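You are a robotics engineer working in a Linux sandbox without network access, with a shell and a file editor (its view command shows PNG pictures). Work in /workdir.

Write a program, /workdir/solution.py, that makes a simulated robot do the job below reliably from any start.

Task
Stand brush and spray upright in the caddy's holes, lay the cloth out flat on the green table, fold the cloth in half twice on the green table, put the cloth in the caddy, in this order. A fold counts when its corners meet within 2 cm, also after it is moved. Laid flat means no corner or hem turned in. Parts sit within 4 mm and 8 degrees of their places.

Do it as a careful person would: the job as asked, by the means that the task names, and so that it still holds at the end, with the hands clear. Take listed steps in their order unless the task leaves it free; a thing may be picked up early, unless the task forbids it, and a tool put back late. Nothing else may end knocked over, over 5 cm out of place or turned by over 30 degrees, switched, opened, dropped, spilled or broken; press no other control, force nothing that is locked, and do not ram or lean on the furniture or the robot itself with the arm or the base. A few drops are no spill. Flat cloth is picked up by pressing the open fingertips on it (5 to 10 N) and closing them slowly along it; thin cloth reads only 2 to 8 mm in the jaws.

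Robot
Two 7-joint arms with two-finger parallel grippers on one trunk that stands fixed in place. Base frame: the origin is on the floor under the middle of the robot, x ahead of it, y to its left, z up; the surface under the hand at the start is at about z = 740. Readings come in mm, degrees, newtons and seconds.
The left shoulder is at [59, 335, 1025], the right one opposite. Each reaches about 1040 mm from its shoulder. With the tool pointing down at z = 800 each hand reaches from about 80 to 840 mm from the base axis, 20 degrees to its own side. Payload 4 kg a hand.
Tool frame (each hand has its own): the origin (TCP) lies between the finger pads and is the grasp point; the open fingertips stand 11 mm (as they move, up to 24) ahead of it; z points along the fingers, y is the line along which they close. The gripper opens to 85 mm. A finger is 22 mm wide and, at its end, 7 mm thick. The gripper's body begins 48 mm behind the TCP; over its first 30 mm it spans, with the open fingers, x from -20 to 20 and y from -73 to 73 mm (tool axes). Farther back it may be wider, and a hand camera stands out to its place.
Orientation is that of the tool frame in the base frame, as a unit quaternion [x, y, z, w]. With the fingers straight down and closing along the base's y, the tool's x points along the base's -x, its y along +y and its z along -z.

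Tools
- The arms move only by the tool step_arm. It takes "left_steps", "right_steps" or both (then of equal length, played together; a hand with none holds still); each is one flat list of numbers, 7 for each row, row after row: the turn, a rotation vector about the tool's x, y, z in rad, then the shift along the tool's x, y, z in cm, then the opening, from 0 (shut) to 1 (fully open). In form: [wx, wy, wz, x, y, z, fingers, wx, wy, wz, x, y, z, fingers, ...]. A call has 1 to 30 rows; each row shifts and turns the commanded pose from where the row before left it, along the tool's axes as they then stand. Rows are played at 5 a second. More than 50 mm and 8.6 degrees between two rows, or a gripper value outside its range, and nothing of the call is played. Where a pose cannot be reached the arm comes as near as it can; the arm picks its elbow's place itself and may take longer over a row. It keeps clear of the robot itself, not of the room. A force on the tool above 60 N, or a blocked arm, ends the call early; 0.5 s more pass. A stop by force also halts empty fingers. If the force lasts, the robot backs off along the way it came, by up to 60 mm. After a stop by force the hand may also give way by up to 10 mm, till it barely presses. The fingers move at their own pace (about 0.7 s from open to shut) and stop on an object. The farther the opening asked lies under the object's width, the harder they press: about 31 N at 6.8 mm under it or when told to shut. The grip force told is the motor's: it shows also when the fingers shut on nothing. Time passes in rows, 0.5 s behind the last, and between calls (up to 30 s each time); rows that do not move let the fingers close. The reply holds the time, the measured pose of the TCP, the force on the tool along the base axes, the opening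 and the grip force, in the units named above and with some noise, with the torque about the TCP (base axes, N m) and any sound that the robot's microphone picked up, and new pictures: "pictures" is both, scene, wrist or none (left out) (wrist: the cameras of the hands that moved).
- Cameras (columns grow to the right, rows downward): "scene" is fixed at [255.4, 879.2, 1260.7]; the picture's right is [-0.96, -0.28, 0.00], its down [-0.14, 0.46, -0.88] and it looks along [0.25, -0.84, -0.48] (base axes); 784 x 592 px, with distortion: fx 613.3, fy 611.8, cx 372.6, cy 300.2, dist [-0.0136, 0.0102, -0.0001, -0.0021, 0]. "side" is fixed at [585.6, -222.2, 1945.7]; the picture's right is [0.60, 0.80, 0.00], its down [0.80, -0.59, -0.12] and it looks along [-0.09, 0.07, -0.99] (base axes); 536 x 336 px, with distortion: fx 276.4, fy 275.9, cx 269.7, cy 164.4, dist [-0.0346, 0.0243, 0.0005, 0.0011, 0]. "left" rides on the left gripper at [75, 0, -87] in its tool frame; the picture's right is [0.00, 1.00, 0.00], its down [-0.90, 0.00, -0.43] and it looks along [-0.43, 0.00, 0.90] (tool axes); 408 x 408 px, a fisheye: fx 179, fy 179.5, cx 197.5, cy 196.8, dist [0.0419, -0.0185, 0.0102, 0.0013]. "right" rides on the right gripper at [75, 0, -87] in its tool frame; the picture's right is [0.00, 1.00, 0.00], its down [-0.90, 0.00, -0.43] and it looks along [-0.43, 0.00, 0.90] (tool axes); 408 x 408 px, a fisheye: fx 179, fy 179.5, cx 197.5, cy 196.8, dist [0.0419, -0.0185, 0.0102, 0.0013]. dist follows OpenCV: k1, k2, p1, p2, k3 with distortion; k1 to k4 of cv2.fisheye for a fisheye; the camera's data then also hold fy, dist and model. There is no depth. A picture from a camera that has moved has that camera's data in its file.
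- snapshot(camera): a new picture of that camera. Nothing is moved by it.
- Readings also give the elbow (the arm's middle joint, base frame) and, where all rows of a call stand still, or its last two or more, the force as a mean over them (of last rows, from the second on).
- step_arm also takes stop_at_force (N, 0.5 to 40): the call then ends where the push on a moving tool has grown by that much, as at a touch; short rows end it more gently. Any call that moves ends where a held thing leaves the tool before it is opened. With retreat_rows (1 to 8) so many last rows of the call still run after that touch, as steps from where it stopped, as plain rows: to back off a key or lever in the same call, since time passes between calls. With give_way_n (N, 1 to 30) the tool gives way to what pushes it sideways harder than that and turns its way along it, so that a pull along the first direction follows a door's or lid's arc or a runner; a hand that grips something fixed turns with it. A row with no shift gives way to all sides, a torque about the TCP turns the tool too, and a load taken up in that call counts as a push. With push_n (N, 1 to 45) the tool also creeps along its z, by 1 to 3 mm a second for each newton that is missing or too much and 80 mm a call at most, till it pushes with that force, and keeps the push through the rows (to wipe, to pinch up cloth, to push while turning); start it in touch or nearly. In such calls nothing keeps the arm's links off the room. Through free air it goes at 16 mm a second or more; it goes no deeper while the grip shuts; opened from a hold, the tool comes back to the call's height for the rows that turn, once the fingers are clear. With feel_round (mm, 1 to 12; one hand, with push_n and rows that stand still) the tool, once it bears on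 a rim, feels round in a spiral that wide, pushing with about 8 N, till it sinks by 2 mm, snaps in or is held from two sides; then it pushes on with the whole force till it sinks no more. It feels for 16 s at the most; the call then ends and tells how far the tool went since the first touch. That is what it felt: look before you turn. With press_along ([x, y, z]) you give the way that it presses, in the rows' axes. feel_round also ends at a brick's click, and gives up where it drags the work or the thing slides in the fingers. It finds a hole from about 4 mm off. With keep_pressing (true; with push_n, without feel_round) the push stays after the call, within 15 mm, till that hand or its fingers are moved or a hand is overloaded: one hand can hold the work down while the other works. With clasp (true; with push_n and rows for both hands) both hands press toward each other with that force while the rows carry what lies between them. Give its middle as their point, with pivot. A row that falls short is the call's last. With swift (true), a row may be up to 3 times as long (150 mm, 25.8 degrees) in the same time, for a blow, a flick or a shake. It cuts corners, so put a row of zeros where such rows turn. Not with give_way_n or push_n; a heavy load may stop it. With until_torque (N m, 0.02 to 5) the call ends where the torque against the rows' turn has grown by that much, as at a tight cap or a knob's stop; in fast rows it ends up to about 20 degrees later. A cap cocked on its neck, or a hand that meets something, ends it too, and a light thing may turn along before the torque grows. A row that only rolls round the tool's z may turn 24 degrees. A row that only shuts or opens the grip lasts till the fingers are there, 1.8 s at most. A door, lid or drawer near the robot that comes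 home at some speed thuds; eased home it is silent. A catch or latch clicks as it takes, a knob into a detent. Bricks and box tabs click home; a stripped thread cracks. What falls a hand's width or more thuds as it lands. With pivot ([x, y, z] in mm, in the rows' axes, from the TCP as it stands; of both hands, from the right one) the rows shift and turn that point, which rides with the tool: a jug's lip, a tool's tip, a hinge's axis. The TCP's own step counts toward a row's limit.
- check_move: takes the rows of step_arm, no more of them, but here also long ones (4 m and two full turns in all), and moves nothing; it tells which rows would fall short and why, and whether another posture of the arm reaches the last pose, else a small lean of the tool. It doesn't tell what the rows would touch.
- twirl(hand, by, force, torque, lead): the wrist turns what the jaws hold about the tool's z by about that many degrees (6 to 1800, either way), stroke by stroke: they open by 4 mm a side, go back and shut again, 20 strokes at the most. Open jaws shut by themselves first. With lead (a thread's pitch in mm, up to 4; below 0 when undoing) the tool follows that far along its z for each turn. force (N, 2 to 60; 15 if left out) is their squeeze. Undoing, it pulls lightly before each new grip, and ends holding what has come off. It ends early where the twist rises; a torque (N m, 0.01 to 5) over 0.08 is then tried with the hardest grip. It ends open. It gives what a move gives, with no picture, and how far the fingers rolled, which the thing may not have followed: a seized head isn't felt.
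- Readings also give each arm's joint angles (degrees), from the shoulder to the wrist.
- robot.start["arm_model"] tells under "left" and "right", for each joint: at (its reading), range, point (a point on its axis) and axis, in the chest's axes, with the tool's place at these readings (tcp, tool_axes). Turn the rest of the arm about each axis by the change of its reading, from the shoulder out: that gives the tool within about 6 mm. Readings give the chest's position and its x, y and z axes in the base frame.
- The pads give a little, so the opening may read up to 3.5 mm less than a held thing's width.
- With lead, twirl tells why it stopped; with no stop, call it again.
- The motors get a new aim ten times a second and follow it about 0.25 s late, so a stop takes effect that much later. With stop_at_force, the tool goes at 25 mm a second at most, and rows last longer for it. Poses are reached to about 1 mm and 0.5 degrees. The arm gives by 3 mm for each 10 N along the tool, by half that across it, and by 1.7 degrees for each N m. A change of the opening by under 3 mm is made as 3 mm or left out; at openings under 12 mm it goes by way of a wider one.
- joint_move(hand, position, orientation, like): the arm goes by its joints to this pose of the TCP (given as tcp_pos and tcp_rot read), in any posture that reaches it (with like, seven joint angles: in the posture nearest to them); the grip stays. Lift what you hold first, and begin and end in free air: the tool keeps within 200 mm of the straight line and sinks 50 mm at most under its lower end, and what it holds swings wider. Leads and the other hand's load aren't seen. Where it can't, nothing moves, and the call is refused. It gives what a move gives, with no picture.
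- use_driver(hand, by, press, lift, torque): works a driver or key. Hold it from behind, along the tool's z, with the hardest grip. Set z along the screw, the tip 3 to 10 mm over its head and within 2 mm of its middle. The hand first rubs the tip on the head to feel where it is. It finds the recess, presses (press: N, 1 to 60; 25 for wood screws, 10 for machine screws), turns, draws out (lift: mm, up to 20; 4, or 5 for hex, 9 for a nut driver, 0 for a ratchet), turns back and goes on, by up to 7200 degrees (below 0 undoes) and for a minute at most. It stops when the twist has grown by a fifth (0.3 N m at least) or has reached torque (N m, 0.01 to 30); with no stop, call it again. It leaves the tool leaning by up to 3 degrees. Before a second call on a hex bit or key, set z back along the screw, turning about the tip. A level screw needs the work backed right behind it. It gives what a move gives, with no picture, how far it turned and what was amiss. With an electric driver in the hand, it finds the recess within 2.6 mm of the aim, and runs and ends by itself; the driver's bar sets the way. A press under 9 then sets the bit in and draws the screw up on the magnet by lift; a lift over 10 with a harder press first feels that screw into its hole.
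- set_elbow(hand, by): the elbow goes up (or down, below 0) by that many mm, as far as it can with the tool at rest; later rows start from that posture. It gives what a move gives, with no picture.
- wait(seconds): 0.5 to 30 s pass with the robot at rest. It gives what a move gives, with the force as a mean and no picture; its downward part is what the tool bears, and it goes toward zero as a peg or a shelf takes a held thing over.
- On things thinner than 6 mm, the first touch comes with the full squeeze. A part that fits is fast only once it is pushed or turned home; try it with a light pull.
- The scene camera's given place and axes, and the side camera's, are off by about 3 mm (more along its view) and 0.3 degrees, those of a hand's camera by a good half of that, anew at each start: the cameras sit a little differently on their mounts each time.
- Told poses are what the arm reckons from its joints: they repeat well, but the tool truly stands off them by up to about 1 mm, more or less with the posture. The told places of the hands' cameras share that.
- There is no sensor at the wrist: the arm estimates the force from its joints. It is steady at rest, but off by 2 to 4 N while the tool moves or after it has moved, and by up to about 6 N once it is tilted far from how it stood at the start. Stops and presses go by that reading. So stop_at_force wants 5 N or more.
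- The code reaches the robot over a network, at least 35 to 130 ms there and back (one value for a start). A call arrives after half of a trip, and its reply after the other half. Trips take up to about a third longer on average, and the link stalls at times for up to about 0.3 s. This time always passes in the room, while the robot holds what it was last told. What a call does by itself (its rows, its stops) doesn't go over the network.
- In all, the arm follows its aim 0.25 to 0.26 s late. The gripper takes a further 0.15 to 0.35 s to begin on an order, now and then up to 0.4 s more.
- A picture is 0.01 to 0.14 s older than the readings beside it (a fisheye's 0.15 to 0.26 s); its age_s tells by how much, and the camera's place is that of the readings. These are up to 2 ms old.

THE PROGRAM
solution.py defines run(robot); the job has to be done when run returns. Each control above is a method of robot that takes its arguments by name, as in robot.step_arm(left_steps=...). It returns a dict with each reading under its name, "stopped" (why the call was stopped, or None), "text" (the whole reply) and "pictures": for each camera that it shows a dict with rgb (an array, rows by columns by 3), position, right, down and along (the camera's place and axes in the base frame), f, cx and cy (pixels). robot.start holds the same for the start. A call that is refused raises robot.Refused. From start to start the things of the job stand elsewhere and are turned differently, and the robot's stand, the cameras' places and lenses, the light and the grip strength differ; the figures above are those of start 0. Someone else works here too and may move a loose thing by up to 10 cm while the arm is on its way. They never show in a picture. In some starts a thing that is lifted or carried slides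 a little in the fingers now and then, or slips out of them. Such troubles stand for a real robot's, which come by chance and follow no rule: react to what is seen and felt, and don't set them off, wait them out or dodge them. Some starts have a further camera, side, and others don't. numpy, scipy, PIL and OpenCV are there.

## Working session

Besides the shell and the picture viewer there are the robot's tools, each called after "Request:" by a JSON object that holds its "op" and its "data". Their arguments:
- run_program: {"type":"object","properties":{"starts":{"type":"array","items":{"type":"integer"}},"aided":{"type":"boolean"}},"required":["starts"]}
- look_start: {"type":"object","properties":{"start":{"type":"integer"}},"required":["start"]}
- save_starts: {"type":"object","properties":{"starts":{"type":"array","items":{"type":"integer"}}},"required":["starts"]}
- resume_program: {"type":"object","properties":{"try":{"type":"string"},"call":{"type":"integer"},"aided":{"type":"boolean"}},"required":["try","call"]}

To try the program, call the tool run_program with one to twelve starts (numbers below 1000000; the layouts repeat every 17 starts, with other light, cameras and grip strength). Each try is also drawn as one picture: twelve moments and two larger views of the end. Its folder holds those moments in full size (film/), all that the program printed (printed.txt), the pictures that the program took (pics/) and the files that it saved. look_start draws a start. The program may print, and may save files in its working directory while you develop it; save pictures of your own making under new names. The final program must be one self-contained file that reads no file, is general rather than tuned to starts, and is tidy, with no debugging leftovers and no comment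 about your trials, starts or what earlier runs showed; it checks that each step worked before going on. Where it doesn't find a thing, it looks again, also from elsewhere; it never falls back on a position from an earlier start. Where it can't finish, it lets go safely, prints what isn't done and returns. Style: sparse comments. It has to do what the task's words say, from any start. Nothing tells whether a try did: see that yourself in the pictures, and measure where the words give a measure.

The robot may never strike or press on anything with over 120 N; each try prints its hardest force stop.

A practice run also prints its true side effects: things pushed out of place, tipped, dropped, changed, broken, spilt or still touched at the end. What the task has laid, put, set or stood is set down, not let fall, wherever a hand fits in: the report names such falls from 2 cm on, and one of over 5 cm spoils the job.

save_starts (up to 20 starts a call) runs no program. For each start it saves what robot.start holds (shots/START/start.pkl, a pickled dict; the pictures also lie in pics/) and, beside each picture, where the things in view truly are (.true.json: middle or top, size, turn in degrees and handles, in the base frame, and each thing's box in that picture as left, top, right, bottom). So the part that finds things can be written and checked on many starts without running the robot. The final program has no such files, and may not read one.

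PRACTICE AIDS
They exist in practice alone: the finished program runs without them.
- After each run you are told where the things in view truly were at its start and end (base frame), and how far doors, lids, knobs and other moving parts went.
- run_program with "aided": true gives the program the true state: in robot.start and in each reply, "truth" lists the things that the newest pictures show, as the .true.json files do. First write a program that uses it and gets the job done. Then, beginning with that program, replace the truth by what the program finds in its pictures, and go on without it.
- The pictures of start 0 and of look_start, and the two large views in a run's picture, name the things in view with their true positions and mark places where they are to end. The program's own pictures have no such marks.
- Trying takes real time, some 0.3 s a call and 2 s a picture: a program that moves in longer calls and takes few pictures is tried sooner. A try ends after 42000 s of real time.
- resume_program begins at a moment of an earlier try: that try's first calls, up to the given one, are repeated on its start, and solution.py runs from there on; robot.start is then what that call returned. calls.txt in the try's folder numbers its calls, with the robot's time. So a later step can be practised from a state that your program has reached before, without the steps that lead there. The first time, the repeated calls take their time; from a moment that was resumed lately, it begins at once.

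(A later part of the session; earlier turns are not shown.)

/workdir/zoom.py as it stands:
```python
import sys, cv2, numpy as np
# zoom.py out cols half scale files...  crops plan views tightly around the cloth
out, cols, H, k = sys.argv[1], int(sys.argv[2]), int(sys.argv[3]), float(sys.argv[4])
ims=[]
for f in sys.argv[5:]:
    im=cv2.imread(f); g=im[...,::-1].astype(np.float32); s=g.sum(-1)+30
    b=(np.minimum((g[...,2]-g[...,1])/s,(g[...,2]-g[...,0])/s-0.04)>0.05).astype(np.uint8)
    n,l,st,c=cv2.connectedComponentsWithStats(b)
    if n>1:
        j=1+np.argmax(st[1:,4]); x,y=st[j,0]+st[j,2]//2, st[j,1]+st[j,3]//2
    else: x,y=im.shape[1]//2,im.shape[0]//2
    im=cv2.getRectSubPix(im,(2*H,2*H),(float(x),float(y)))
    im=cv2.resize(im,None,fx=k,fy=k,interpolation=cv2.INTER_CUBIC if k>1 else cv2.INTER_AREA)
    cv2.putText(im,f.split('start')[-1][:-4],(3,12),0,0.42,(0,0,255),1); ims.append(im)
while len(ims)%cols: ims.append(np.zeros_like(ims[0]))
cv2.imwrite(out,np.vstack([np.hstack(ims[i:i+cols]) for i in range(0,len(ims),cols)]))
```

```bash
cd /workdir; cut -c1-200 runs/043_start76/log.txt | tail -n +9 | sed 's/| r \[.*//'; python3 zoom.py /tmp/a.png 1 115 1.6 runs/043_start76/02_*.png; python3 - <<'E'
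import cv2,numpy as np
a=cv2.imread('/workdir/runs/043_start76/tiles.png'); b=cv2.resize(cv2.imread('/tmp/a.png'),(336,336)); a[336:,840:840+336]=b; cv2.imwrite('/tmp/a.png',a)
E
```

```text
  #11 t=248.3  | l [355.1, 280.0, 982.9] F[0.0, -1.0, 0.2] w85.1 g0.0 j[16, 3, 7, 116, 0, 61, -9] 
== 01 overhang call=12 t=248.3 real=95 true [[351, 429, 738], [352, 116, 743], [352, 108, 741], [356, 424, 737]] top 751.0 open 0.5
     area 0.538 whole True [[353.3 109. ] a94 r[157, 309] b2.2 w0.87] [[507.5 107.4] a88 r[309, 153] b1.2 w1.00] [[507.8 420.9] a88 r[157, 309] b3.4 w0.87] [[352.8 424.9] a86 r[309, 157] b2.0 w0.96]
  #13 t=252.8  | l [398.3, 402.4, 898.4] F[0.7, -0.7, -0.3] w71.2 g0.1 j[-30, 38, 17, 105, -41, 82, 70] 
  #14 t=256.9  | l [425.5, 415.3, 738.0] F[-0.6, -0.3, -2.6] w61.1 g0.0 j[-46, 81, 2, 77, -43, 95, 76] 
  #15 t=258.5  | l [424.5, 429.7, 749.4] F[0.3, -0.7, -1.9] w11.5 g0.0 j[-46, 80, 3, 76, -43, 98, 76]
   peek scooped gap 321 [[352, 429, 739], [352, 116, 743], [352, 108, 741], [356, 424, 738]] top 751.00 tip [424.6 406.2 744.4]
  #17 t=265.1  | l [424.5, 429.5, 749.4] F[0.1, -0.7, -1.8] w2.4 g20.3 j[-46, 80, 3, 76, -43, 98, 76]
   pinched 2.4:20
   depth 19.64
  #18 t=269.3  | l [423.8, 147.6, 800.4] F[-0.1, 0.1, -1.0] w2.4 g20.4 j[47, 37, 25, 111, -16, 38, -13]
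   peek over gap 60 [[351, 137, 794], [352, 116, 743], [352, 108, 741], [355, 141, 790]] top 798.00 tip [423.8 149.7 776.5]
  #20 t=270.4  | l [424.7, 131.5, 781.1] F[-0.4, -1.4, 1.4] w2.9 g20.9 j[54, 43, 28, 106, -13, 42, -21]
   peek low gap 34 [[353, 115, 774], [352, 115, 743], [351, 107, 741], [358, 121, 771]] top 778.00 tip [424.7 136.5 757.6]
  #22 t=272.4  | l [424.0, 116.4, 771.7] F[-0.8, -1.7, 0.5] w2.4 g20.6 j[71, 69, 39, 78, -1, 77, -41]
   peek down gap 15 [[353, 107, 754], [353, 117, 743], [352, 109, 741], [357, 114, 754]] top 769.00 tip [424.1 134.8 756.2]
  #24 t=274.8  | l [423.5, 74.5, 806.7] F[0.3, 0.0, -0.9] w15.7 g0.1 j[72, 68, 39, 69, -1, 87, -41]
   peek free gap 11 [[350, 106, 742], [352, 117, 743], [351, 109, 741], [354, 114, 746]] top 762.00 tip [423.6  92.9 791.2]
  #26 t=277.9  | l [355.6, 201.2, 1072.3] F[0.4, -0.5, 0.6] w85.1 g0.0 j[67, 1, 46, 101, -1, 78, -22] 
== 02 packet call=28 t=277.9 real=277 true [[350, 106, 742], [352, 117, 743], [351, 109, 741], [354, 114, 746]] top 762.0 open 0.26
     area 0.270 whole True [[351.7 105.8] a92 r[153, 157] b3.2 w0.85] [[506.  108.8] a92 r[153, 149] b1.9 w0.94] [[508.2 262. ] a88 r[157, 153] b2.9 w0.92] [[347.7 263.5] a83 r[157, 157] b4.2 w0.64]
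   stage? area 0.245 stray 3.4 skew 0.4 whole True [153.2 154.3 157.7 160.5] gaps [ 3.  5.  8.  8. 10. 11.] open 0.26
```

View /tmp/a.png

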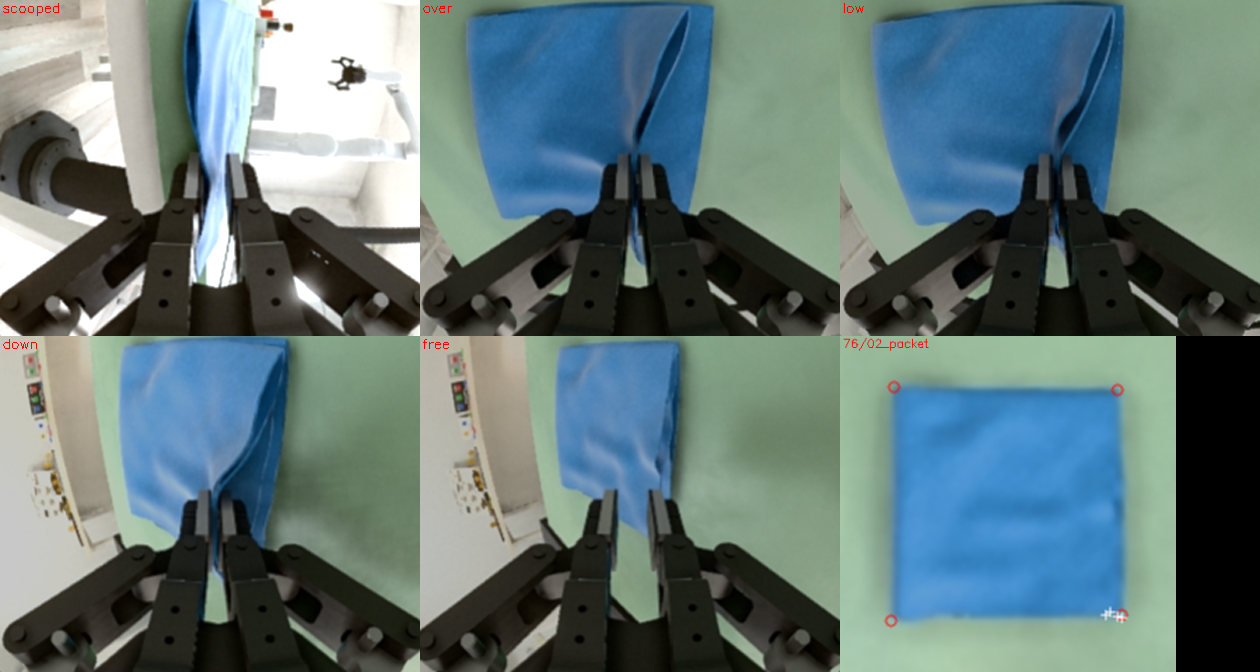

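```bash
cd /workdir; ls; ls dev; wc -l dev/*.py; cat mk.sh mx.sh
```

```text
__pycache__
b2.py
b3.py
b4.py
b5.py
b6.py
b7.py
b8.py
brief.py
crop.py
dev
mk.sh
mont.py
mx.sh
pics
runs
shots
show_truth.py
solution.py
start0
sx.sh
zoom.py
base.py
cloth.py
cloth_v1.py
dbg.py
e1.py
e2.py
e3.py
e4.py
exbase.py
exp_col.py
geom.py
hands.py
hang.py
items.py
job.py
job0.py
mock.py
mock6.py
mock7.py
motion.py
offline.py
old
see.py
shape.py
t1.py
t2.py
t3.py
t4.py
t5.py
t6.py
x1.py
x10.py
x11.py
x12.py
x13.py
x2.py
x3.py
x4.py
x5.py
x6.py
x7.py
x8.py
x9.py
xb.py
xc.py
xz.py
   101 dev/base.py
   442 dev/cloth.py
   315 dev/cloth_v1.py
    96 dev/dbg.py
    34 dev/e1.py
    25 dev/e2.py
    16 dev/e3.py
    35 dev/e4.py
    82 dev/exbase.py
    21 dev/exp_col.py
    67 dev/geom.py
    84 dev/hands.py
    39 dev/hang.py
   190 dev/items.py
   103 dev/job.py
    22 dev/job0.py
    98 dev/mock.py
    36 dev/mock6.py
    51 dev/mock7.py
   100 dev/motion.py
    25 dev/offline.py
   216 dev/see.py
   173 dev/shape.py
    31 dev/t1.py
    36 dev/t2.py
   110 dev/t3.py
    56 dev/t4.py
    40 dev/t5.py
   101 dev/t6.py
    25 dev/x1.py
    25 dev/x10.py
    28 dev/x11.py
    47 dev/x12.py
    19 dev/x13.py
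    51 dev/x2.py
    53 dev/x3.py
    40 dev/x4.py
    50 dev/x5.py
    11 dev/x6.py
    34 dev/x7.py
    47 dev/x8.py
    37 dev/x9.py
    95 dev/xb.py
    88 dev/xc.py
    27 dev/xz.py
  3422 total
#!/bin/sh
cd /workdir/dev; cat "$@" > ../solution.py; python3 -m py_compile ../solution.py && echo ok; date
#!/bin/sh
cd /workdir; ./mk.sh base.py motion.py geom.py shape.py see.py hang.py dbg.py hands.py items.py cloth.py job.py xz.py "$@"
```

```bash
cd /workdir; cat dev/cloth.py
```

```text
# ---------------------------------------------------------------- handling the cloth

def jaws(xy, height, a, w):
    """Pose that puts the middle between the fingertips at a place; open fingers are shorter."""
    return to(P(xy, TOP + height + abs(a[1]) / 5) - (TIP - 13 * (w / 85) ** 2.6) * pose_rot(a)[:, 2], a, w)


class Edge:
    """A stretch of the cloth between both hands."""

    def __init__(self, arms, apart=0):
        left, right = (arms.tip(h)[:2] for h in HANDS)
        self.centre, self.span, self.apart = (left + right) / 2, norm(left - right), apart
        self.line = 90 + wrap(heading(left - right) - 90)
        self.yaws = {h: arms.a[h][0] - self.line for h in HANDS}

    def at(self, centre, height, roll=0, line=90, span=None):
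        """Leg that holds it level, the left hand toward line, with the wrists rolled ahead and leaning apart."""
        d = toward(line)
        return {h: tip_to(h, P(centre + OUT[h] * d * (span or self.span) / 2, TOP + height), self.yaws[h] + line,
                          lean=perp(d) * roll - OUT[h] * d * self.apart) for h in HANDS}

    def lift(self, goal, height, span=None):
        """Legs that raise it and square it up on the way to a place."""
        return [self.at(self.centre + (goal - self.centre) * t, height * share, line=self.line + (90 - self.line) * t,
                        span=self.span + ((span or self.span) - self.span) * min(1, 2 * t))
                for t, share in ((0.03, 0.3), (0.15, 0.85), (0.4, 1), (0.7, 1), (1, 1))]


class ClothHands(Bench):
    camera_error, doubted = None, False

    def shape(self, h, z=1.5):
        cam = self.look(h)
        if h == "left" and self.camera_error is not None:
            cam.p -= self.R[h] @ self.camera_error
        return Shape(cam, (self.near - 40, self.far, self.right, self.left + 70), TOP + z)

    def view(self, h, xy, height=420, yaw=180, z=1.5):
        """The cloth from straight above, by one hand's camera; an idle hand goes out of the way."""
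        idle = [k for k in HANDS if not self.holds(k)]
        self.move(*self.rise(idle, 110), {k: self.camera_over(k, xy, height, yaw) if k == h else self.park(k) for k in idle}, REST)
        return self.shape(h, z)

    def survey(self, at, z):
        for h in HANDS:
            self.untangle(h)
        for elsewhere in (vec(480, self.mid + 200), self.caddy.centre, vec(660, self.mid)):
            for _ in range(2):
                s = self.view("left" if at[1] > -100 else "right", at, z=z)
                if not s.area or (s.whole and norm(s.centre - at) < 130):
                    break
                at = s.centre
            if s.area:
                self.find_caddy([Sight(self.look("right"))], again=True)
                return s
            at = elsewhere
        raise Trouble("the cloth is not to be seen")

    def true_camera(self, s):
        """The same view with the hand turned round tells how far the left camera's pictures are off."""
        turned = self.view("left", s.centre, yaw=0)
        error = (turned.centre - s.centre) / 2 if turned.whole else vec(0, 0)
        log("   camera", -error, "true", s.quad()[0].mean(0) - np.mean(self.robot.cloth["own_corners"], 0)[:2] if self.robot.cloth else "")  #D
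        self.camera_error = self.R["left"].T @ P(error * (norm(error) < 8), 0)

    def grip_at(self, h, xy, yaw, pitch=0, then=None, step=180):
        """Place and angles for a pinch; None where the hand does not get to it."""
        holes = [self.caddy.hole(side) for side in (1, -1)]
        if not self.on_table(xy, 15) or min(norm(xy - p) for p in holes) < 85:
            return None
        yaw = pick_yaw(h, xy, yaw, step, then, INWARD[h], holes)
        ways = (vec(yaw, pitch + p, 0) for p in sorted(range(-15, 16, 5), key=abs))
        return next(((xy, a) for a in ways if in_reach(h, P(xy, TOP), a)), None)

    def approach(self, grips, width, pile=0, seen=None):
        """Bring the open fingertips just over the cloth, unless it has left where it was seen."""
        def at(height):
            return {h: jaws(xy, height, a, width) for h, (xy, a) in grips.items()}
        idle, first = [h for h in HANDS if not self.holds(h)], next(iter(grips))
        self.move(*self.rise(idle, 70), {**{h: self.park(h) for h in idle}, **at(110 if seen else 80)}, REST if seen else at(pile + 22))
        if seen:
            self.doubted = not self.doubted and self.shape(first).beyond(seen, grips[first][0]) > 700
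            if self.doubted:
                log("   moved!")  #D
                return False
            self.move(at(pile + 22))
        self.move({**at(pile + 4), "speed": 100})
        return True

    def shut(self, hands, lift=0):
        self.move({h: to(self.p[h] + UP * lift) for h in hands}, {h: to(w=5) for h in hands}, {h: to(w=0) for h in hands})
        # The jaws squeeze from their first touch on, so a wad that gives way is held weakly.
        weak = [h for h in hands if self.holds(h) and self.last[h + "_grasp_force"] < 10]
        if weak:
            log("   weak", *["%.1f:%d" % (self.width(h), self.last[h + "_grasp_force"]) for h in weak])  #D
            self.move({h: to(w=self.width(h) + 4) for h in weak}, {h: to(w=0) for h in weak})
        log("   pinched", *["%.1f:%d" % (self.width(h), self.last[h + "_grasp_force"]) for h in hands])  #D
        return all(map(self.holds, hands))

    def pinch(self, grips, pile=0, seen=None):
        """Press the open fingertips on the cloth and close them along it."""
        if not self.approach(grips, 40, pile, seen):
            return False
        self.move(*[{h: to(w=w) for h in grips} for w in (40, 40, *np.linspace(40, 10 + 0.75 * pile, 6))], push_n=7)
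        return self.shut(grips, 3.5)

    def let_go(self, hands, width=26):
        self.move({h: to(w=width) for h in hands}, {"rows": 2}, {h: to(self.p[h] - self.R[h][:, 2] * 55) for h in hands}, speed=120)

    def put_down(self):
        """Lower whatever the hands hold to the table and let it go."""
        shut = [h for h in HANDS if self.w[h] == 0]
        high = [h for h in shut if self.holds(h) and self.tip(h)[2] > TOP + 30]
        if high:
            self.move(*self.rise(shut, 110), {h: tip_to(h, vec(480, self.mid + OUT[h] * 90, TOP + 20), self.a[h][0]) for h in high})
        if shut:
            self.let_go(shut)

    def draw(self, edge, path, speed, y=0):
        """Take an edge through places (from the table's near edge, height, roll); tells whether it is still held."""
        if all(map(self.holds, HANDS)):
            self.move(*[edge.at(vec(self.near + x, self.mid + y), *pose) for x, *pose in path], speed=speed)
        return all(map(self.holds, HANDS))

    def comb_place(self, h):
        return vec(self.near - 60, self.mid + OUT[h] * 140)

    @staticmethod
    def comb(hang, roll=0):
        """A path that draws a hanging hem over the table's near edge, so that no corner lands pointing ahead."""
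        return [(-62, hang + 20, roll), (-60, hang + 2, roll), (-25, hang - 42, roll), (60, hang - 53, roll)]


class Unfolding(ClothHands):
    tried, relaid = (), 0
    last_held, strokes = vec(1, 0), ()

    def reach_in(self, h, point, aim, back, w=None):
        """Pose of a nearly level hand, camera below, that stands back from a point."""
        yaw = INWARD[h] + OUT[h] * aim
        a = leaned(yaw, toward(yaw) * 76)
        return to(point - back * pose_rot(a)[:, 2], a, w)

    def sight_tip(self, h, top, height):
        """Find the lowest corner of the hanging cloth from two sides."""
        views = []
        for _ in range(4):
            self.move({h: self.reach_in(h, P(top, height + 50), (-25, 15)[len(views)], 125, 85)}, REST)
            cam = self.look(h)
            tips = hanging_tips(cam, top)
            was, height = height, np.clip(tips[0][2] if tips else height + 90, TOP + 100, top[2] - 170)
            if tips and height < was + 45:
                views.append((cam.p, tips))
            if len(views) == 2:
                return lowest_tip(views, top), height
        return None, height

    def catch_corner(self, h):
        """Let the cloth hang from hand h and take its lowest corner with the other hand."""
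        f, here = other(h), self.tip(h)
        top, height = vec(520, self.mid + (25 if h == "left" else -15), TOP + 520), TOP + 170
        legs = [{h: tip_to(h, top, INWARD[h]), f: self.reach_in(f, P(top, height + 50), -25, 125, 85)}, {"rows": 3}]
        if here[2] < TOP + 300:
            over = here if here[1] < self.mid - 170 else (here + top) / 2
            legs.insert(0, {h: tip_to(h, P(over, TOP + 350), (self.a[h][0] + INWARD[h]) / 2),
                            f: to(vec(480, self.mid + OUT[f] * 270, TOP + 270), (INWARD[f], 0, 0), 85)})
        self.move(*legs)
        for back in (8, -4, -4):
            if not self.holds(h):
                break
            tip, height = self.sight_tip(f, top, height)
            note(self, "hang")  #D
            log("   tip", tip)  #D
            if tip is not None:
                grip = tip + unit(top - tip) * 27
                self.move({f: self.reach_in(f, grip, 5, 80)}, {f: self.reach_in(f, grip, 5, back), "speed": 120}, {f: to(w=0)})
                if self.holds(f):
                    return self.holds(h)
                self.move({f: to(w=85)}, {"rows": 1}, {f: self.reach_in(f, grip, 5, 125)})
        return False

    def stretch(self, edge, centre, height, most):
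        """Move the hands apart till the edge is taut, and take that for its span."""
        self.move(edge.at(centre, height, span=most), stop_at_force=5, speed=25)
        edge.span = Edge(self).span - 5
        log("   taut", edge.span, "of", most)  #D

    def lay_doubled(self, h):
        """From a point in hand h and the corner below it, lay the cloth down doubled, so that a side corner shows."""
        f, edge = other(h), Edge(self)
        edge.yaws = {k: INWARD[k] - 90 for k in HANDS}
        span, middle = norm(self.tip(h) - self.p[f]), (self.tip(h) + self.tip(f)) / 2
        start, end = vec(720, self.mid + 10), vec(max(345, self.near + 60), self.mid + 10)
        legs = []
        for t in (1 / 3, 2 / 3):
            c, d = middle + (P(start, TOP + 290) - middle) * t, rot((1, 0, 0), -OUT[h] * 90 * t) @ UP * (span - 35) / 2
            legs.append({h: tip_to(h, c + d, INWARD[h]), f: tip_to(f, c - d, INWARD[f], lean=toward(INWARD[f]) * 76 * (1 - t))})
        self.move(*legs, edge.at(start, 290, span=span - 25))
        if all(map(self.holds, HANDS)):
            self.stretch(edge, start, 290, span + 15)
            self.move(*[edge.at(start + (end - start) * t, z) for t, z in ((0.2, 256), (0.53, 147), (0.86, 41), (1, 6))], speed=200)
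        return self.holds(f) and self.tip(f)[2] < TOP + 20

    def lay_flat(self, way, span=None):
        """Lift the two held corners with the hem taut between them, and lay the cloth out behind them."""
        edge, end = Edge(self), max(325 - self.near, 85)
        start = vec(self.near + (60 if way > 0 else end + 395), self.mid)
        self.move(*edge.lift(start, 315, span or SIDE - 80), {"rows": 2})
        if span:
            edge.span = span
        elif all(map(self.holds, HANDS)):
            self.stretch(edge, start, 315, SIDE - 40)
        if way > 0:
            path = self.comb(278) + [(190, 175), (290, 70), (340, 26)]
        else:
            path = [(end + x, z) for x, z in ((390, 285), (305, 258), (175, 160), (55, 65), (0, 26))]
        # The hem hangs below the fingers: a step back lays it down pointing outward.
        self.draw(edge, path, 200)
        self.draw(edge, [(path[-1][0] - 28 * way, 4)], 80)
        self.last_held, self.strokes = vec(way, 0), ()

    def corner_grip(self, s, h, tip, inward, then=None):
        depth = next((d for d in range(28, 58, 2) if s.footing(tip + inward * d, heading(inward), 40) > 0.7), 58)
        return self.grip_at(h, tip + inward * depth, heading(inward), then=then)

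    def side_corner(self, s, h):
        """The corner at the end of the hem that runs from hand h."""
        here, k = self.tip(h)[:2], int(h == "right")
        corners = [q for q in s.corners if q.seen and 65 < q.angle < 108 and 205 < norm(here - q.tip) < SIDE + 5
                   and q.tip[0] > here[0] + 100 and q.sides[k] @ unit(here - q.tip) > 0.9]
        return max(corners, key=lambda q: OUT[h] * heading(q.tip - here), default=None)

    def unfold(self, h):
        """With some of the cloth in hand h, work toward two neighbouring corners and lay it out by them."""
        for _ in range(4):
            f = other(h)
            if not self.catch_corner(h):
                return
            if norm(self.tip(h) - self.p[f]) < 290:
                self.move({h: to(w=40)}, {"rows": 2}, {h: self.park(h)})
            elif self.lay_doubled(h):
                self.let_go([h], 30)
                s = self.view(h, vec(self.tip(f)[0] + 150, self.mid + OUT[h] * 20), 330, 180 + OUT[h] * 45)
                corner = self.side_corner(s, f)
                grip = corner and self.corner_grip(s, h, corner.tip, corner.inward, then=(self.comb_place(h), OUT[h] * 50))
                note(self, "tent", s, [grip] if grip else [])  #D
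                if grip and self.pinch({h: grip}):
                    return self.lay_flat(1)
                if grip:
                    self.let_go([h])
            else:
                return
            h = f

    def hem_grips(self, s):
        """Grips just inside two sound corners with a whole hem between them, the way to lay and the span."""
        if self.relaid > 3 or s.area < 0.62 * SIDE ** 2:
            return None
        found = []
        for p, q in ((p, q) for p in s.corners for q in s.corners if min(p.worth, q.worth) > 0.25):
            d, length = unit(q.tip - p.tip), norm(q.tip - p.tip)
            if not SIDE - 32 < length < SIDE + 12 or p.sides[0] @ d < 0.95 or q.sides[1] @ d > -0.95:
                continue
            way = 1 if d[1] > -0.2 else -1
            line, grips = 90 + wrap(heading(d * way) - 90), {}
            for h, c, along, across in (("right" if way > 0 else "left", p, *p.sides), ("left" if way > 0 else "right", q, *q.sides[::-1])):
                later = self.comb_place(h) if way > 0 else vec(340, self.mid + OUT[h] * 140)
                grips[h] = self.grip_at(h, c.tip + along * 14 + across * 30, line, then=(later, 90 - line))
            if all(grips.values()):
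                worth = p.worth * q.worth + 0.1 * way + 0.2 * perp(d) @ self.last_held - max(0, SIDE - 4 - length) / 60
                found.append((worth, grips, way, np.clip(length, SIDE - 8, SIDE) - 28))
        return max(found, key=lambda x: x[0])[1:] if found else None

    def any_grip(self, s):
        """A hand and its grip on the most promising corner of the outline."""
        found = []
        spots = [(q.tip, q.inward, q.worth + 0.1 * q.seen + norm(q.tip - s.centre) / 500) for q in s.corners]
        for tip, inward, worth in spots + [(s.centre + (28, 0), vec(-1, 0), -0.5)]:
            for h in HANDS:
                grip = self.corner_grip(s, h, tip, inward)
                if grip and abs(self.caddy.room(grip[0]) + 2) > 40:
                    again = sum(norm(grip[0] - xy) < 25 for xy in self.tried)
                    found.append((worth - norm(grip[0] - SHOULDER[h]) / 3000 - 0.5 * again, h, grip))
        if not found:
            raise Trouble("the cloth is out of reach")
        return max(found, key=lambda x: x[0])[1:]

    def open_out(self, s):
        hem = self.hem_grips(s)
        self.relaid = self.relaid + 1 if hem else 0
        if hem:
            note(self, "relay%d" % hem[1], s, hem[0].values())  #D
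            if self.pinch(hem[0]):
                self.lay_flat(*hem[1:])
        else:
            h, grip = self.any_grip(s)
            self.tried += (grip[0],)
            note(self, "first", s, [grip])  #D
            if self.pinch({h: grip}, pile=10 * (self.caddy.room(grip[0]) < 0)):
                self.unfold(h)


class Smoothing(Unfolding):
    def free_for_finger(self, xy):
        return self.on_table(xy, 12) and self.caddy.room(xy) > 28 and all(norm(xy - self.caddy.hole(k)) > 85 for k in (1, -1))

    def wiped_in_vain(self, end, out, slack):
        before = [was for at, way, was in self.strokes if way @ out > 0.9 and abs((end - at) @ perp(out)) < 60]
        return bool(before) and slack > before[-1] - 6

    def pick_stroke(self, s):
        """Where to hold, and from where to where to wipe, to take the most slack out of a spread cloth."""
        if s.area < 0.62 * SIDE ** 2 or len(self.strokes) > 9:
            return None
        lines = [(end, out, start + out * 25, SIDE - norm(end - start)) for end, out, start in s.chords()]
        most, blunt = max(line[3] for line in lines), max(missing for *_, missing in s.blunt_corners())
        turned_in = most > 75 or blunt > 12 or any(slack > 25 and self.wiped_in_vain(end, out, slack) for end, out, _, slack in lines)
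        if turned_in and self.hem_grips(s):
            return None
        found = []
        for end, out, hold, slack in lines:
            beyond = max((k for k in range(0, int(min(slack, 90)) + 1, 2) if self.free_for_finger(end + out * k)), default=0)
            hopeless = self.wiped_in_vain(end, out, slack) or (not 18 < slack < 40 and self.wiped_in_vain(end, -out, slack))
            if slack > (28 if turned_in else 13) and beyond > slack / 2 and self.free_for_finger(hold) and not hopeless:
                worth = slack + 12 * out @ self.last_held + norm(end - s.centre) / 5
                found.append((worth, hold, end - out * 8, end + out * beyond, slack))
        return max(found, key=lambda x: x[0], default=[0])[1:]

    def smooth(self, hold, start, end, slack):
        """One hand holds the cloth down while the other's fingertips wipe outward over the hem."""
        out, holes = unit(end - start), [self.caddy.hole(side) for side in (1, -1)]
        self.strokes += ((end, out, slack),)
        h = "left" if heading(start) > heading(hold) else "right"
        spots = {h: start, other(h): hold}
        yaws = {k: pick_yaw(k, xy, heading(out) + 90, now=self.a[k][0], shun=holes) for k, xy in spots.items()}

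        def at(height):
            return {k: tip_to(k, P(xy, TOP + height), yaws[k], 0) for k, xy in spots.items()}
        self.move(*self.rise(HANDS, 90), at(110), at(24), {**at(6), "speed": 100})
        if all(norm(self.tip(k) - P(xy, TOP + 6)) < 10 for k, xy in spots.items()):
            self.move({other(h): to(), "rows": 3}, push_n=15, keep_pressing=True)
            self.move({h: to(), "rows": 3}, {h: tip_to(h, P(end, TOP + 6), yaws[h])}, push_n=6, speed=80)
        self.move({h: to(self.p[h] + UP * 20)}, *self.rise(HANDS, 70), {k: to(w=40) for k in HANDS})


class Folding(ClothHands):
    """The left hand takes several layers at once by their faces, where they stand out over the table's left edge."""
    EDGE_X, DEPTH = 430, 20

    def halve(self, s):
        """Pinch both ends of the middle line, lift the cloth till it hangs doubled and lay it down so."""
        ends = max(s.middle_lines(), key=lambda ends: ends[0][1] - ends[1][1])
        d = unit(ends[0] - ends[1])
        grips = {h: self.grip_at(h, s.rim(p, -OUT[h] * d) - OUT[h] * d * 13, heading(d), then=(self.comb_place(h), 90 - heading(d)))
                 for h, p in zip(HANDS, ends)}
        note(self, "halve", s, [g for g in grips.values() if g])  #D
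        if not all(grips.values()):
            return self.open_out(s)
        if self.pinch(grips, 0, s):
            edge = Edge(self)
            self.move(*edge.lift(vec(self.near + 40, self.mid), 175))
            self.draw(edge, self.comb(142, 18) + [(150, 45, 25), (240, 12, 30)], 140)

    def slide_out(self, s, rim, out, pile, yaw, h="left"):
        """Press on the cloth and slide it till a place on its rim, which faces out, stands out over the edge."""
        stand = self.DEPTH + 8
        if not self.approach({h: (rim - out * (stand + 20), vec(yaw + wrap(heading(out) - 90), 0, 0))}, 50, pile, s):
            return False
        self.move({h: to(self.p[h] - UP * 5.5), "speed": 20})
        self.move({h: to(), "rows": 2}, {h: to(P((self.EDGE_X, self.left - 20), self.p[h][2]), (yaw, 0, 0))}, push_n=6, speed=110)
        self.move({h: to(self.p[h] + UP * 50)})
        return True

    def take_faces(self, x, pile, h="left"):
        """Scoop the drooping overhang up with the lower finger and shut the jaws on it."""
        a = leaned(180, toward(270) * 78)

        def at(out, lower, w):
            return {h: jaws(vec(x, self.left + out - w / 10), lower + w / 2, a, w)}
        aside = to(P((300, self.caddy.centre[1] - 230), TOP + 330), (INWARD[other(h)], 0, 0), 85)
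        self.move({**at(70, 70, 60), other(h): aside}, at(55, -36, 60), {**at(4, -36, 60), "speed": 100})
        self.move(at(4, -22, 46), at(5, -12, 36), at(6, -5, 26), at(7, -2, 18), at(7, -1, 12))
        peek(self, "scooped", h)  #D
        if self.shut([h]) and self.width(h) > pile * 0.5:
            return True
        self.move(at(7, -12, 30), {"rows": 2}, at(55, -12, 30), at(55, 100, 30))
        return False

    def quarter(self, s, h="left"):
        far, near = s.side(90)
        length = norm(far + near - sum(s.side(270))) / 2
        if not self.slide_out(s, (near + far) / 2, perp(unit(far - near)), 3, 90):
            return
        s = self.view(h, vec(self.EDGE_X, self.left - 120), 330, z=3)
        note(self, "overhang", s)  #D
        (far, near), (to_near, to_far) = s.side(90), s.side(270)
        along, to_along = vec(1, 0), unit(to_far - to_near)
        tip = vec(near[0] + 75, self.left + 6)
        if not self.take_faces(tip[0], 3):
            return
        goal = to_near + to_along * 75
        log("   depth", length - norm(tip - goal))  #D
        goal += perp(to_along) * (length - norm(tip - goal) + 10)

        def at(share, height, lean):
            yaw = heading(along + (to_along - along) * share)
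            return {h: tip_to(h, P(tip + (goal - tip) * share, TOP + height), yaw + 180, lean=toward(yaw - 90) * lean)}
        self.move(at(0.03, 35, 62), at(0.2, 88, 40), at(0.5, 108, 18), at(0.78, 78, 5), at(0.95, 36, -5), speed=130)
        peek(self, "over", h)  #D
        self.move(at(1, 17, -12), speed=80)
        peek(self, "low", h)  #D
        self.move(at(1, 16, -50))
        peek(self, "down", h)  #D
        self.let_go([h], 16)
        peek(self, "free", h)  #D

    def stow(self, s, h="left"):
        """Take the packet by its open hem, and lay it into the tray from the right wall on."""
        def over(xy, height, lean, yaw=0):
            return {h: tip_to(h, P(xy, TOP + height), yaw + 180, lean=toward(yaw - 90) * lean)}
        edge = vec(self.EDGE_X, self.left)
        note(self, "stow", s)  #D
        fold, corner = s.side(180)
        along = unit(fold - corner)
        if not self.slide_out(s, corner + along * 60, perp(along), 6, 90):
            return edge
        s = self.view(h, edge - (0, 50), 250, z=4)
        note(self, "overhang", s)  #D
        if not self.take_faces(s.side(90)[1][0] + 52, 6):
            return edge
        self.move(over(edge - (0, 12), 60, 45), over(edge - (0, 70), 150, 25), over(edge - (0, 120), 190, 20), speed=150)
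        self.move(over(self.caddy.at(0, 200), 190, 30))
        peek(self, "hung")  #D
        self.find_caddy([Sight(self.look(other(h)))], again=True)
        path = ((-128, 185, 40), (-126, 160, 40), (-88, 149, 38), (-40, 128, 36), (5, 90, 36), (40, 48, 38), (58, 22, 40))
        if self.holds(h):
            self.move(*[over(self.caddy.at(-26, left), *pose, self.caddy.yaw) for left, *pose in path], speed=140)
        peek(self, "in", "right")  #D
        return self.caddy.centre
```

```bash
cd /workdir; cat dev/job.py dev/base.py dev/dbg.py
```

```text
# ---------------------------------------------------------------- the job

class Job(ItemWork, Smoothing, Folding):
    STEPS = ("stand the brush in the caddy", "stand the spray in the caddy", "lay the cloth out flat",
             "fold the cloth in half", "fold the cloth a second time", "put the cloth in the caddy")
    done = 0
    cap, redo = 640, 380  #D

    def stage(self, s):
        """How many of the cloth's four steps its outline bears out."""
        corners, stray = s.quad()
        sides = np.sort(np.linalg.norm(corners - np.roll(corners, 1, 0), axis=1))
        skew = abs(norm(corners[0] - corners[2]) - norm(corners[1] - corners[3]))
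        tc = np.array(self.robot.cloth["own_corners"]) if self.robot.cloth else np.zeros((4, 3))  #D
        gaps = np.sort([norm(tc[i] - tc[j]) for i in range(4) for j in range(i)]).round()  #D
        log("   stage? area %.3f stray %.1f skew %.1f whole %s" % (s.area / SIDE ** 2, stray, skew, s.whole), sides, "gaps", gaps, "open", self.robot.cloth and self.robot.cloth["lies_open"])  #D
        if not s.whole:
            return 0
        if s.area > 0.6 * SIDE ** 2: log("   slack", [round(SIDE - norm(p - q)) for p, _, q in s.chords()[::2]], [round(b[2]) for b in s.blunt_corners()])  #D
        if s.area > 0.925 * SIDE ** 2 and stray < 14 and skew < 30:
            shortest = min(norm(end - start) for end, _, start in s.chords())
            return int(shortest > SIDE - 18 - self.relaid and all(missing < 6 for *_, missing in s.blunt_corners()))
        if sides[0] > 132 and sides[1] < 167 and SIDE - 18 < sides[2] and sides[3] < SIDE + 12 and stray < 14:
            return 2
        if sides[0] > 135 and sides[3] < 175 and stray < 20:
            return 4 if all(self.caddy.room(p) < 0 for p in corners) else 3
        return 0

    def stand_items(self):
        self.raise_elbows()
        self.find_fixtures()
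        self.places = {item: self.locate(item) for item in (BRUSH, SPRAY)}
        sights = self.sights
        for item in self.places:
            self.sights = sights
            self.stand_in_hole(item)
            self.done += 1

    def do_cloth(self, stage=0):
        at = vec(480, self.mid + 120 * (not stage))
        for _ in range(90):
            s = self.survey(at, (1.5, 3, 6, 10)[min(stage, 3)])
            seen = self.stage(s)
            stage = seen if seen <= stage + 1 else 0
            self.done, at, stroke = 2 + stage, s.centre, self.pick_stroke(s)
            if self.robot.t > self.cap + 130 * (stage > 0) and stage < 4:  #D
                note(self, "end%d" % stage, s)  #D
                raise Trouble("cap")  #D
            if stage == 3:  #D
                note(self, "packet", s)  #D
                self.close_up(s)  #D
                stage *= self.robot.t > self.redo  #D
            if stroke:
                note(self, "wipe", s, lines=[stroke[:3]])  #D
                log("   stroke", "%d@%d" % (stroke[3], heading(stroke[2] - stroke[1])))  #D
                self.smooth(*stroke)
                stage = 0
            elif stage == 1 and self.camera_error is None and at[1] > -100:
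                self.true_camera(s)
            elif stage == 4:
                note(self, "end4", s)  #D
                return
            elif stage == 3:
                at = self.stow(s)
            else:
                (self.open_out, self.halve, self.quarter)[stage](s)
                at = vec(self.near + (270, 180, 170)[stage], self.mid)
            self.put_down()
        raise Trouble("the cloth would not take its shape")

    def check_items(self):
        """Look at the caddy once more, and stand anew what has left its hole."""
        self.sights = [Sight(self.look("right"))]
        for item in (BRUSH, SPRAY):
            for turn in range(4):
                if self.find_caddy(self.sights) and self.in_hole(item, self.sights):
                    break
                self.look_around(turn)
            else:
                self.stand_in_hole(item)

    def clear_hands(self):
        self.put_down()
        self.move(*self.rise(HANDS, 200), {h: self.park(h) for h in HANDS})


def run(robot):
    robot = Spy(robot)  #D
    job = Job(robot)
    try:
        job.stand_items()
        job.do_cloth()
        job.check_items()
    except (Trouble, robot.Refused) as trouble:
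        log("TROUBLE", trouble)  #D
        print(f"Stopped, as {trouble}. Not done: {'; '.join(Job.STEPS[job.done:]) or 'the last check'}.")
    try:
        job.clear_hands()
    except robot.Refused as refusal:
        print(f"The hands are not clear: {refusal}")
    log("end real", _time.time() - _T0, "t", robot.t, "done", job.done)  #D
import math
import numpy as np
import cv2
from scipy import ndimage
from scipy.spatial.transform import Rotation as Rot

HANDS = ("left", "right")
UP = np.array([0.0, 0.0, 1.0])
R_DOWN = np.diag([-1.0, 1.0, -1.0])
TOP = 740.0
SIDE = 315.0


def vec(*a):
    return np.array(a, float)


def unit(v):
    v = np.asarray(v, float)
    return v / (np.linalg.norm(v) + 1e-12)


def norm(v):
    return float(np.linalg.norm(v))


def rot(axis, deg):
    return Rot.from_rotvec(unit(axis) * math.radians(deg)).as_matrix()


def tints(f):
    """Lightness, and by what shares of it green exceeds red and blue."""
    s = f.sum(-1) + 30
    return s, (f[..., 1] - f[..., 0]) / s, (f[..., 1] - f[..., 2]) / s


def balanced(rgb):
    """The picture with the camera's cast taken out, so that the table always has the same green."""
    f = np.array(rgb, np.float32)
    smooth = cv2.GaussianBlur(f, (0, 0), 1.0)
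    s, r, b = tints(smooth)
    table = smooth[(r + b > 0.075) & (r + b < 0.19) & (np.abs(r - b) < 0.15) & (s > 150)]
    if len(table) < 500:
        return f
    gain = vec(132, 160, 133) / np.median(table, 0)
    return np.minimum(f * gain, 255 * gain.min()).astype(np.float32)


class Cam:
    def __init__(self, pic):
        self.rgb = balanced(pic["rgb"])
        self.p = np.array(pic["position"], float)
        u, _, vt = np.linalg.svd(np.array([pic["right"], pic["down"], pic["along"]], float))
        self.R = u @ vt
        self.f = np.array([pic["f"], pic.get("fy", pic["f"])], float)
        self.c = np.array([pic["cx"], pic["cy"]], float)
        self.fish = pic.get("model") == "fisheye"
        self.k = np.zeros(5)
        k = np.ravel(pic.get("dist", []))
        self.k[:len(k)] = k
        self.h, self.w = self.rgb.shape[:2]

    def _bend(self, t):
        k, s = self.k, t * t
        return t * (1 + s * (k[0] + s * (k[1] + s * (k[2] + s * k[3]))))

    def _warp(self, xy):
        k = self.k
        x, y = xy[..., 0], xy[..., 1]
        s = np.minimum(x * x + y * y, 3.0)
        g = 1 + s * (k[0] + s * (k[1] + s * k[4]))
        return np.stack([x * g + 2 * k[2] * x * y + k[3] * (s + 2 * x * x),
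                         y * g + k[2] * (s + 2 * y * y) + 2 * k[3] * x * y], -1)

    def project(self, P):
        q = (np.asarray(P, float) - self.p) @ self.R.T
        if self.fish:
            r = np.hypot(q[..., 0], q[..., 1]) + 1e-9
            xy = q[..., :2] * (self._bend(np.minimum(np.arctan2(r, q[..., 2]), 1.6)) / r)[..., None]
        else:
            xy = self._warp(q[..., :2] / np.maximum(q[..., 2:], 1e-3))
        return xy * self.f + self.c

    def rays(self, uv):
        xy = (np.asarray(uv, float) - self.c) / self.f
        if self.fish:
            r = np.hypot(xy[..., 0], xy[..., 1]) + 1e-9
            grid = np.linspace(0, 1.7, 600)
            t = np.interp(r, self._bend(grid), grid)
            q = np.concatenate([xy * (np.sin(t) / r)[..., None], np.cos(t)[..., None]], -1)
        else:
            g = xy.copy()
            for _ in range(6):
                g += xy - self._warp(g)
            q = np.concatenate([g, np.ones_like(g[..., :1])], -1)
            q /= np.linalg.norm(q, axis=-1, keepdims=True)
        return q @ self.R

    def on_plane(self, uv, z):
        d = self.rays(uv)
        return self.p + d * ((z - self.p[2]) / np.minimum(d[..., 2], -1e-3))[..., None]


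import time as _time, pickle as _pickle, os as _os
_LOG = open("log.txt", "a")
_N = [0]
SHOW = []
_T0 = _time.time()
try:
    K = int(_os.getcwd().split("start")[-1].split("_")[0])
except ValueError:
    K = 0
np.set_printoptions(precision=1, suppress=True, linewidth=200)


def log(*a):
    print(*[("%.2f" % x if isinstance(x, float) else x) for x in a], file=_LOG, flush=True)


def T(rb, name):
    return rb.things.get(name) or {"top": [0, 0, 0], "centre": [0, 0, 0], "tilt": None}


def true_item(rb, item):
    t = T(rb, "dusting brush" if item.name == "brush" else "screen spray")
    return t["centre"], t["tilt"]


class Spy:
    def __init__(self, robot):
        self._r, self.start, self.Refused = robot, robot.start, robot.Refused
        self.n, self.t, self.things = 0, 0, {}
        self.learn(robot.start)

    def learn(self, r):
        for t in (r.get("truth") or []):
            if "centre" in t or t["name"] != "caddy":
                self.things[t["name"]] = t
        self.cloth = self.things.get("cloth")

    def __getattr__(self, name):
        f = getattr(self._r, name)

        def call(**k):
            r = f(**k)
            self.n += 1
            self.t = r.get("time", self.t)
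            if name == "snapshot":
                self.learn(r)
            elif name != "check_move":
                extra = [l for l in r["text"].split("\n") if not l.startswith(("left_", "right_", "chest", "time")) and "joints allow" not in l]
                hs = [h for h in HANDS if h + "_steps" in k or k.get("hand") == h]
                log(f"  #{self.n} t={self.t}", {a: b for a, b in k.items() if not a.endswith("steps")} or "",
                    *[f"| {h[0]} {r[h+'_tcp_pos']} F{r[h+'_force']} w{r[h+'_width']} g{r[h+'_grasp_force']} j{[round(j) for j in r[h+'_joint angles']]}" for h in hs], *[e[:220] for e in extra])
            return r
        return call


def peek(job, tag, cam="scene"):
    job.robot.snapshot(camera=cam)
    t = job.robot.cloth
    if t:
        log("   peek", tag, job.robot.n, [[round(x, 1) for x in c] for c in t["own_corners"]], "top", t["top_z"], "tip", job.tip("right"))


def note(job, tag, s=None, marks=(), lines=()):
    rb = job.robot
    t = rb.cloth
    _N[0] += 1
    log(f"== {_N[0]:02d} {tag} call={rb.n} t={rb.t} real={_time.time()-_T0:.0f}", "" if not t else f"true {[[round(x) for x in c] for c in t['own_corners']]} top {t['top_z']} open {t['lies_open']}")
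    if SHOW:
        ims = []
        for f, m, tips in SHOW:
            im = np.ascontiguousarray(np.clip(f, 0, 255).astype(np.uint8)[..., ::-1])
            cv2.drawContours(im, cv2.findContours(m.astype(np.uint8), cv2.RETR_EXTERNAL, cv2.CHAIN_APPROX_NONE)[0], -1, (0, 255, 255), 1)
            for c in tips:
                cv2.circle(im, (int(c[0]), int(c[1])), 5, (0, 0, 255), 1)
            ims.append(im)
        cv2.imwrite(f"{_N[0]:02d}_{tag}.png", np.hstack(ims))
        SHOW.clear()
    if s is not None:
        im = np.ascontiguousarray(np.clip(s.image * 1.2, 0, 255).astype(np.uint8)[..., ::-1])
        px = lambda p: tuple(int(round(x)) for x in (np.array(p[:2]) - s.origin)[::-1])
        if s.area:
            for q in s.corners:
                cv2.circle(im, px(q.tip), 4, (0, 0, 255) if q.worth > 0.5 else (0, 200, 255) if q.worth > 0.15 else (128, 128, 128), 1)
            log("     area %.3f whole %s" % (s.area / 9e4, s.whole), *[f"[{q.tip} a{q.angle:.0f} r{q.runs} b{q.blunt:.1f} w{q.worth:.2f}]" for q in s.corners if q.worth > 0.1])
        for c in (t["own_corners"] if t else []):
            cv2.drawMarker(im, px(c), (255, 255, 255), cv2.MARKER_CROSS, 7)
        for a, b, c in lines:
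            cv2.circle(im, px(a), 6, (255, 0, 255), 2)
            cv2.arrowedLine(im, px(b), px(c), (255, 0, 255), 2)
        for g, y in marks:
            d = toward(y[0])
            for sg in (1, -1):
                cv2.line(im, px(g + perp(d) * sg * 17 - d * 11), px(g + perp(d) * sg * 17 + d * 11), (255, 0, 255), 3)
        cv2.imwrite(f"{_N[0]:02d}_{tag}.png", im[::-1, ::-1])
```

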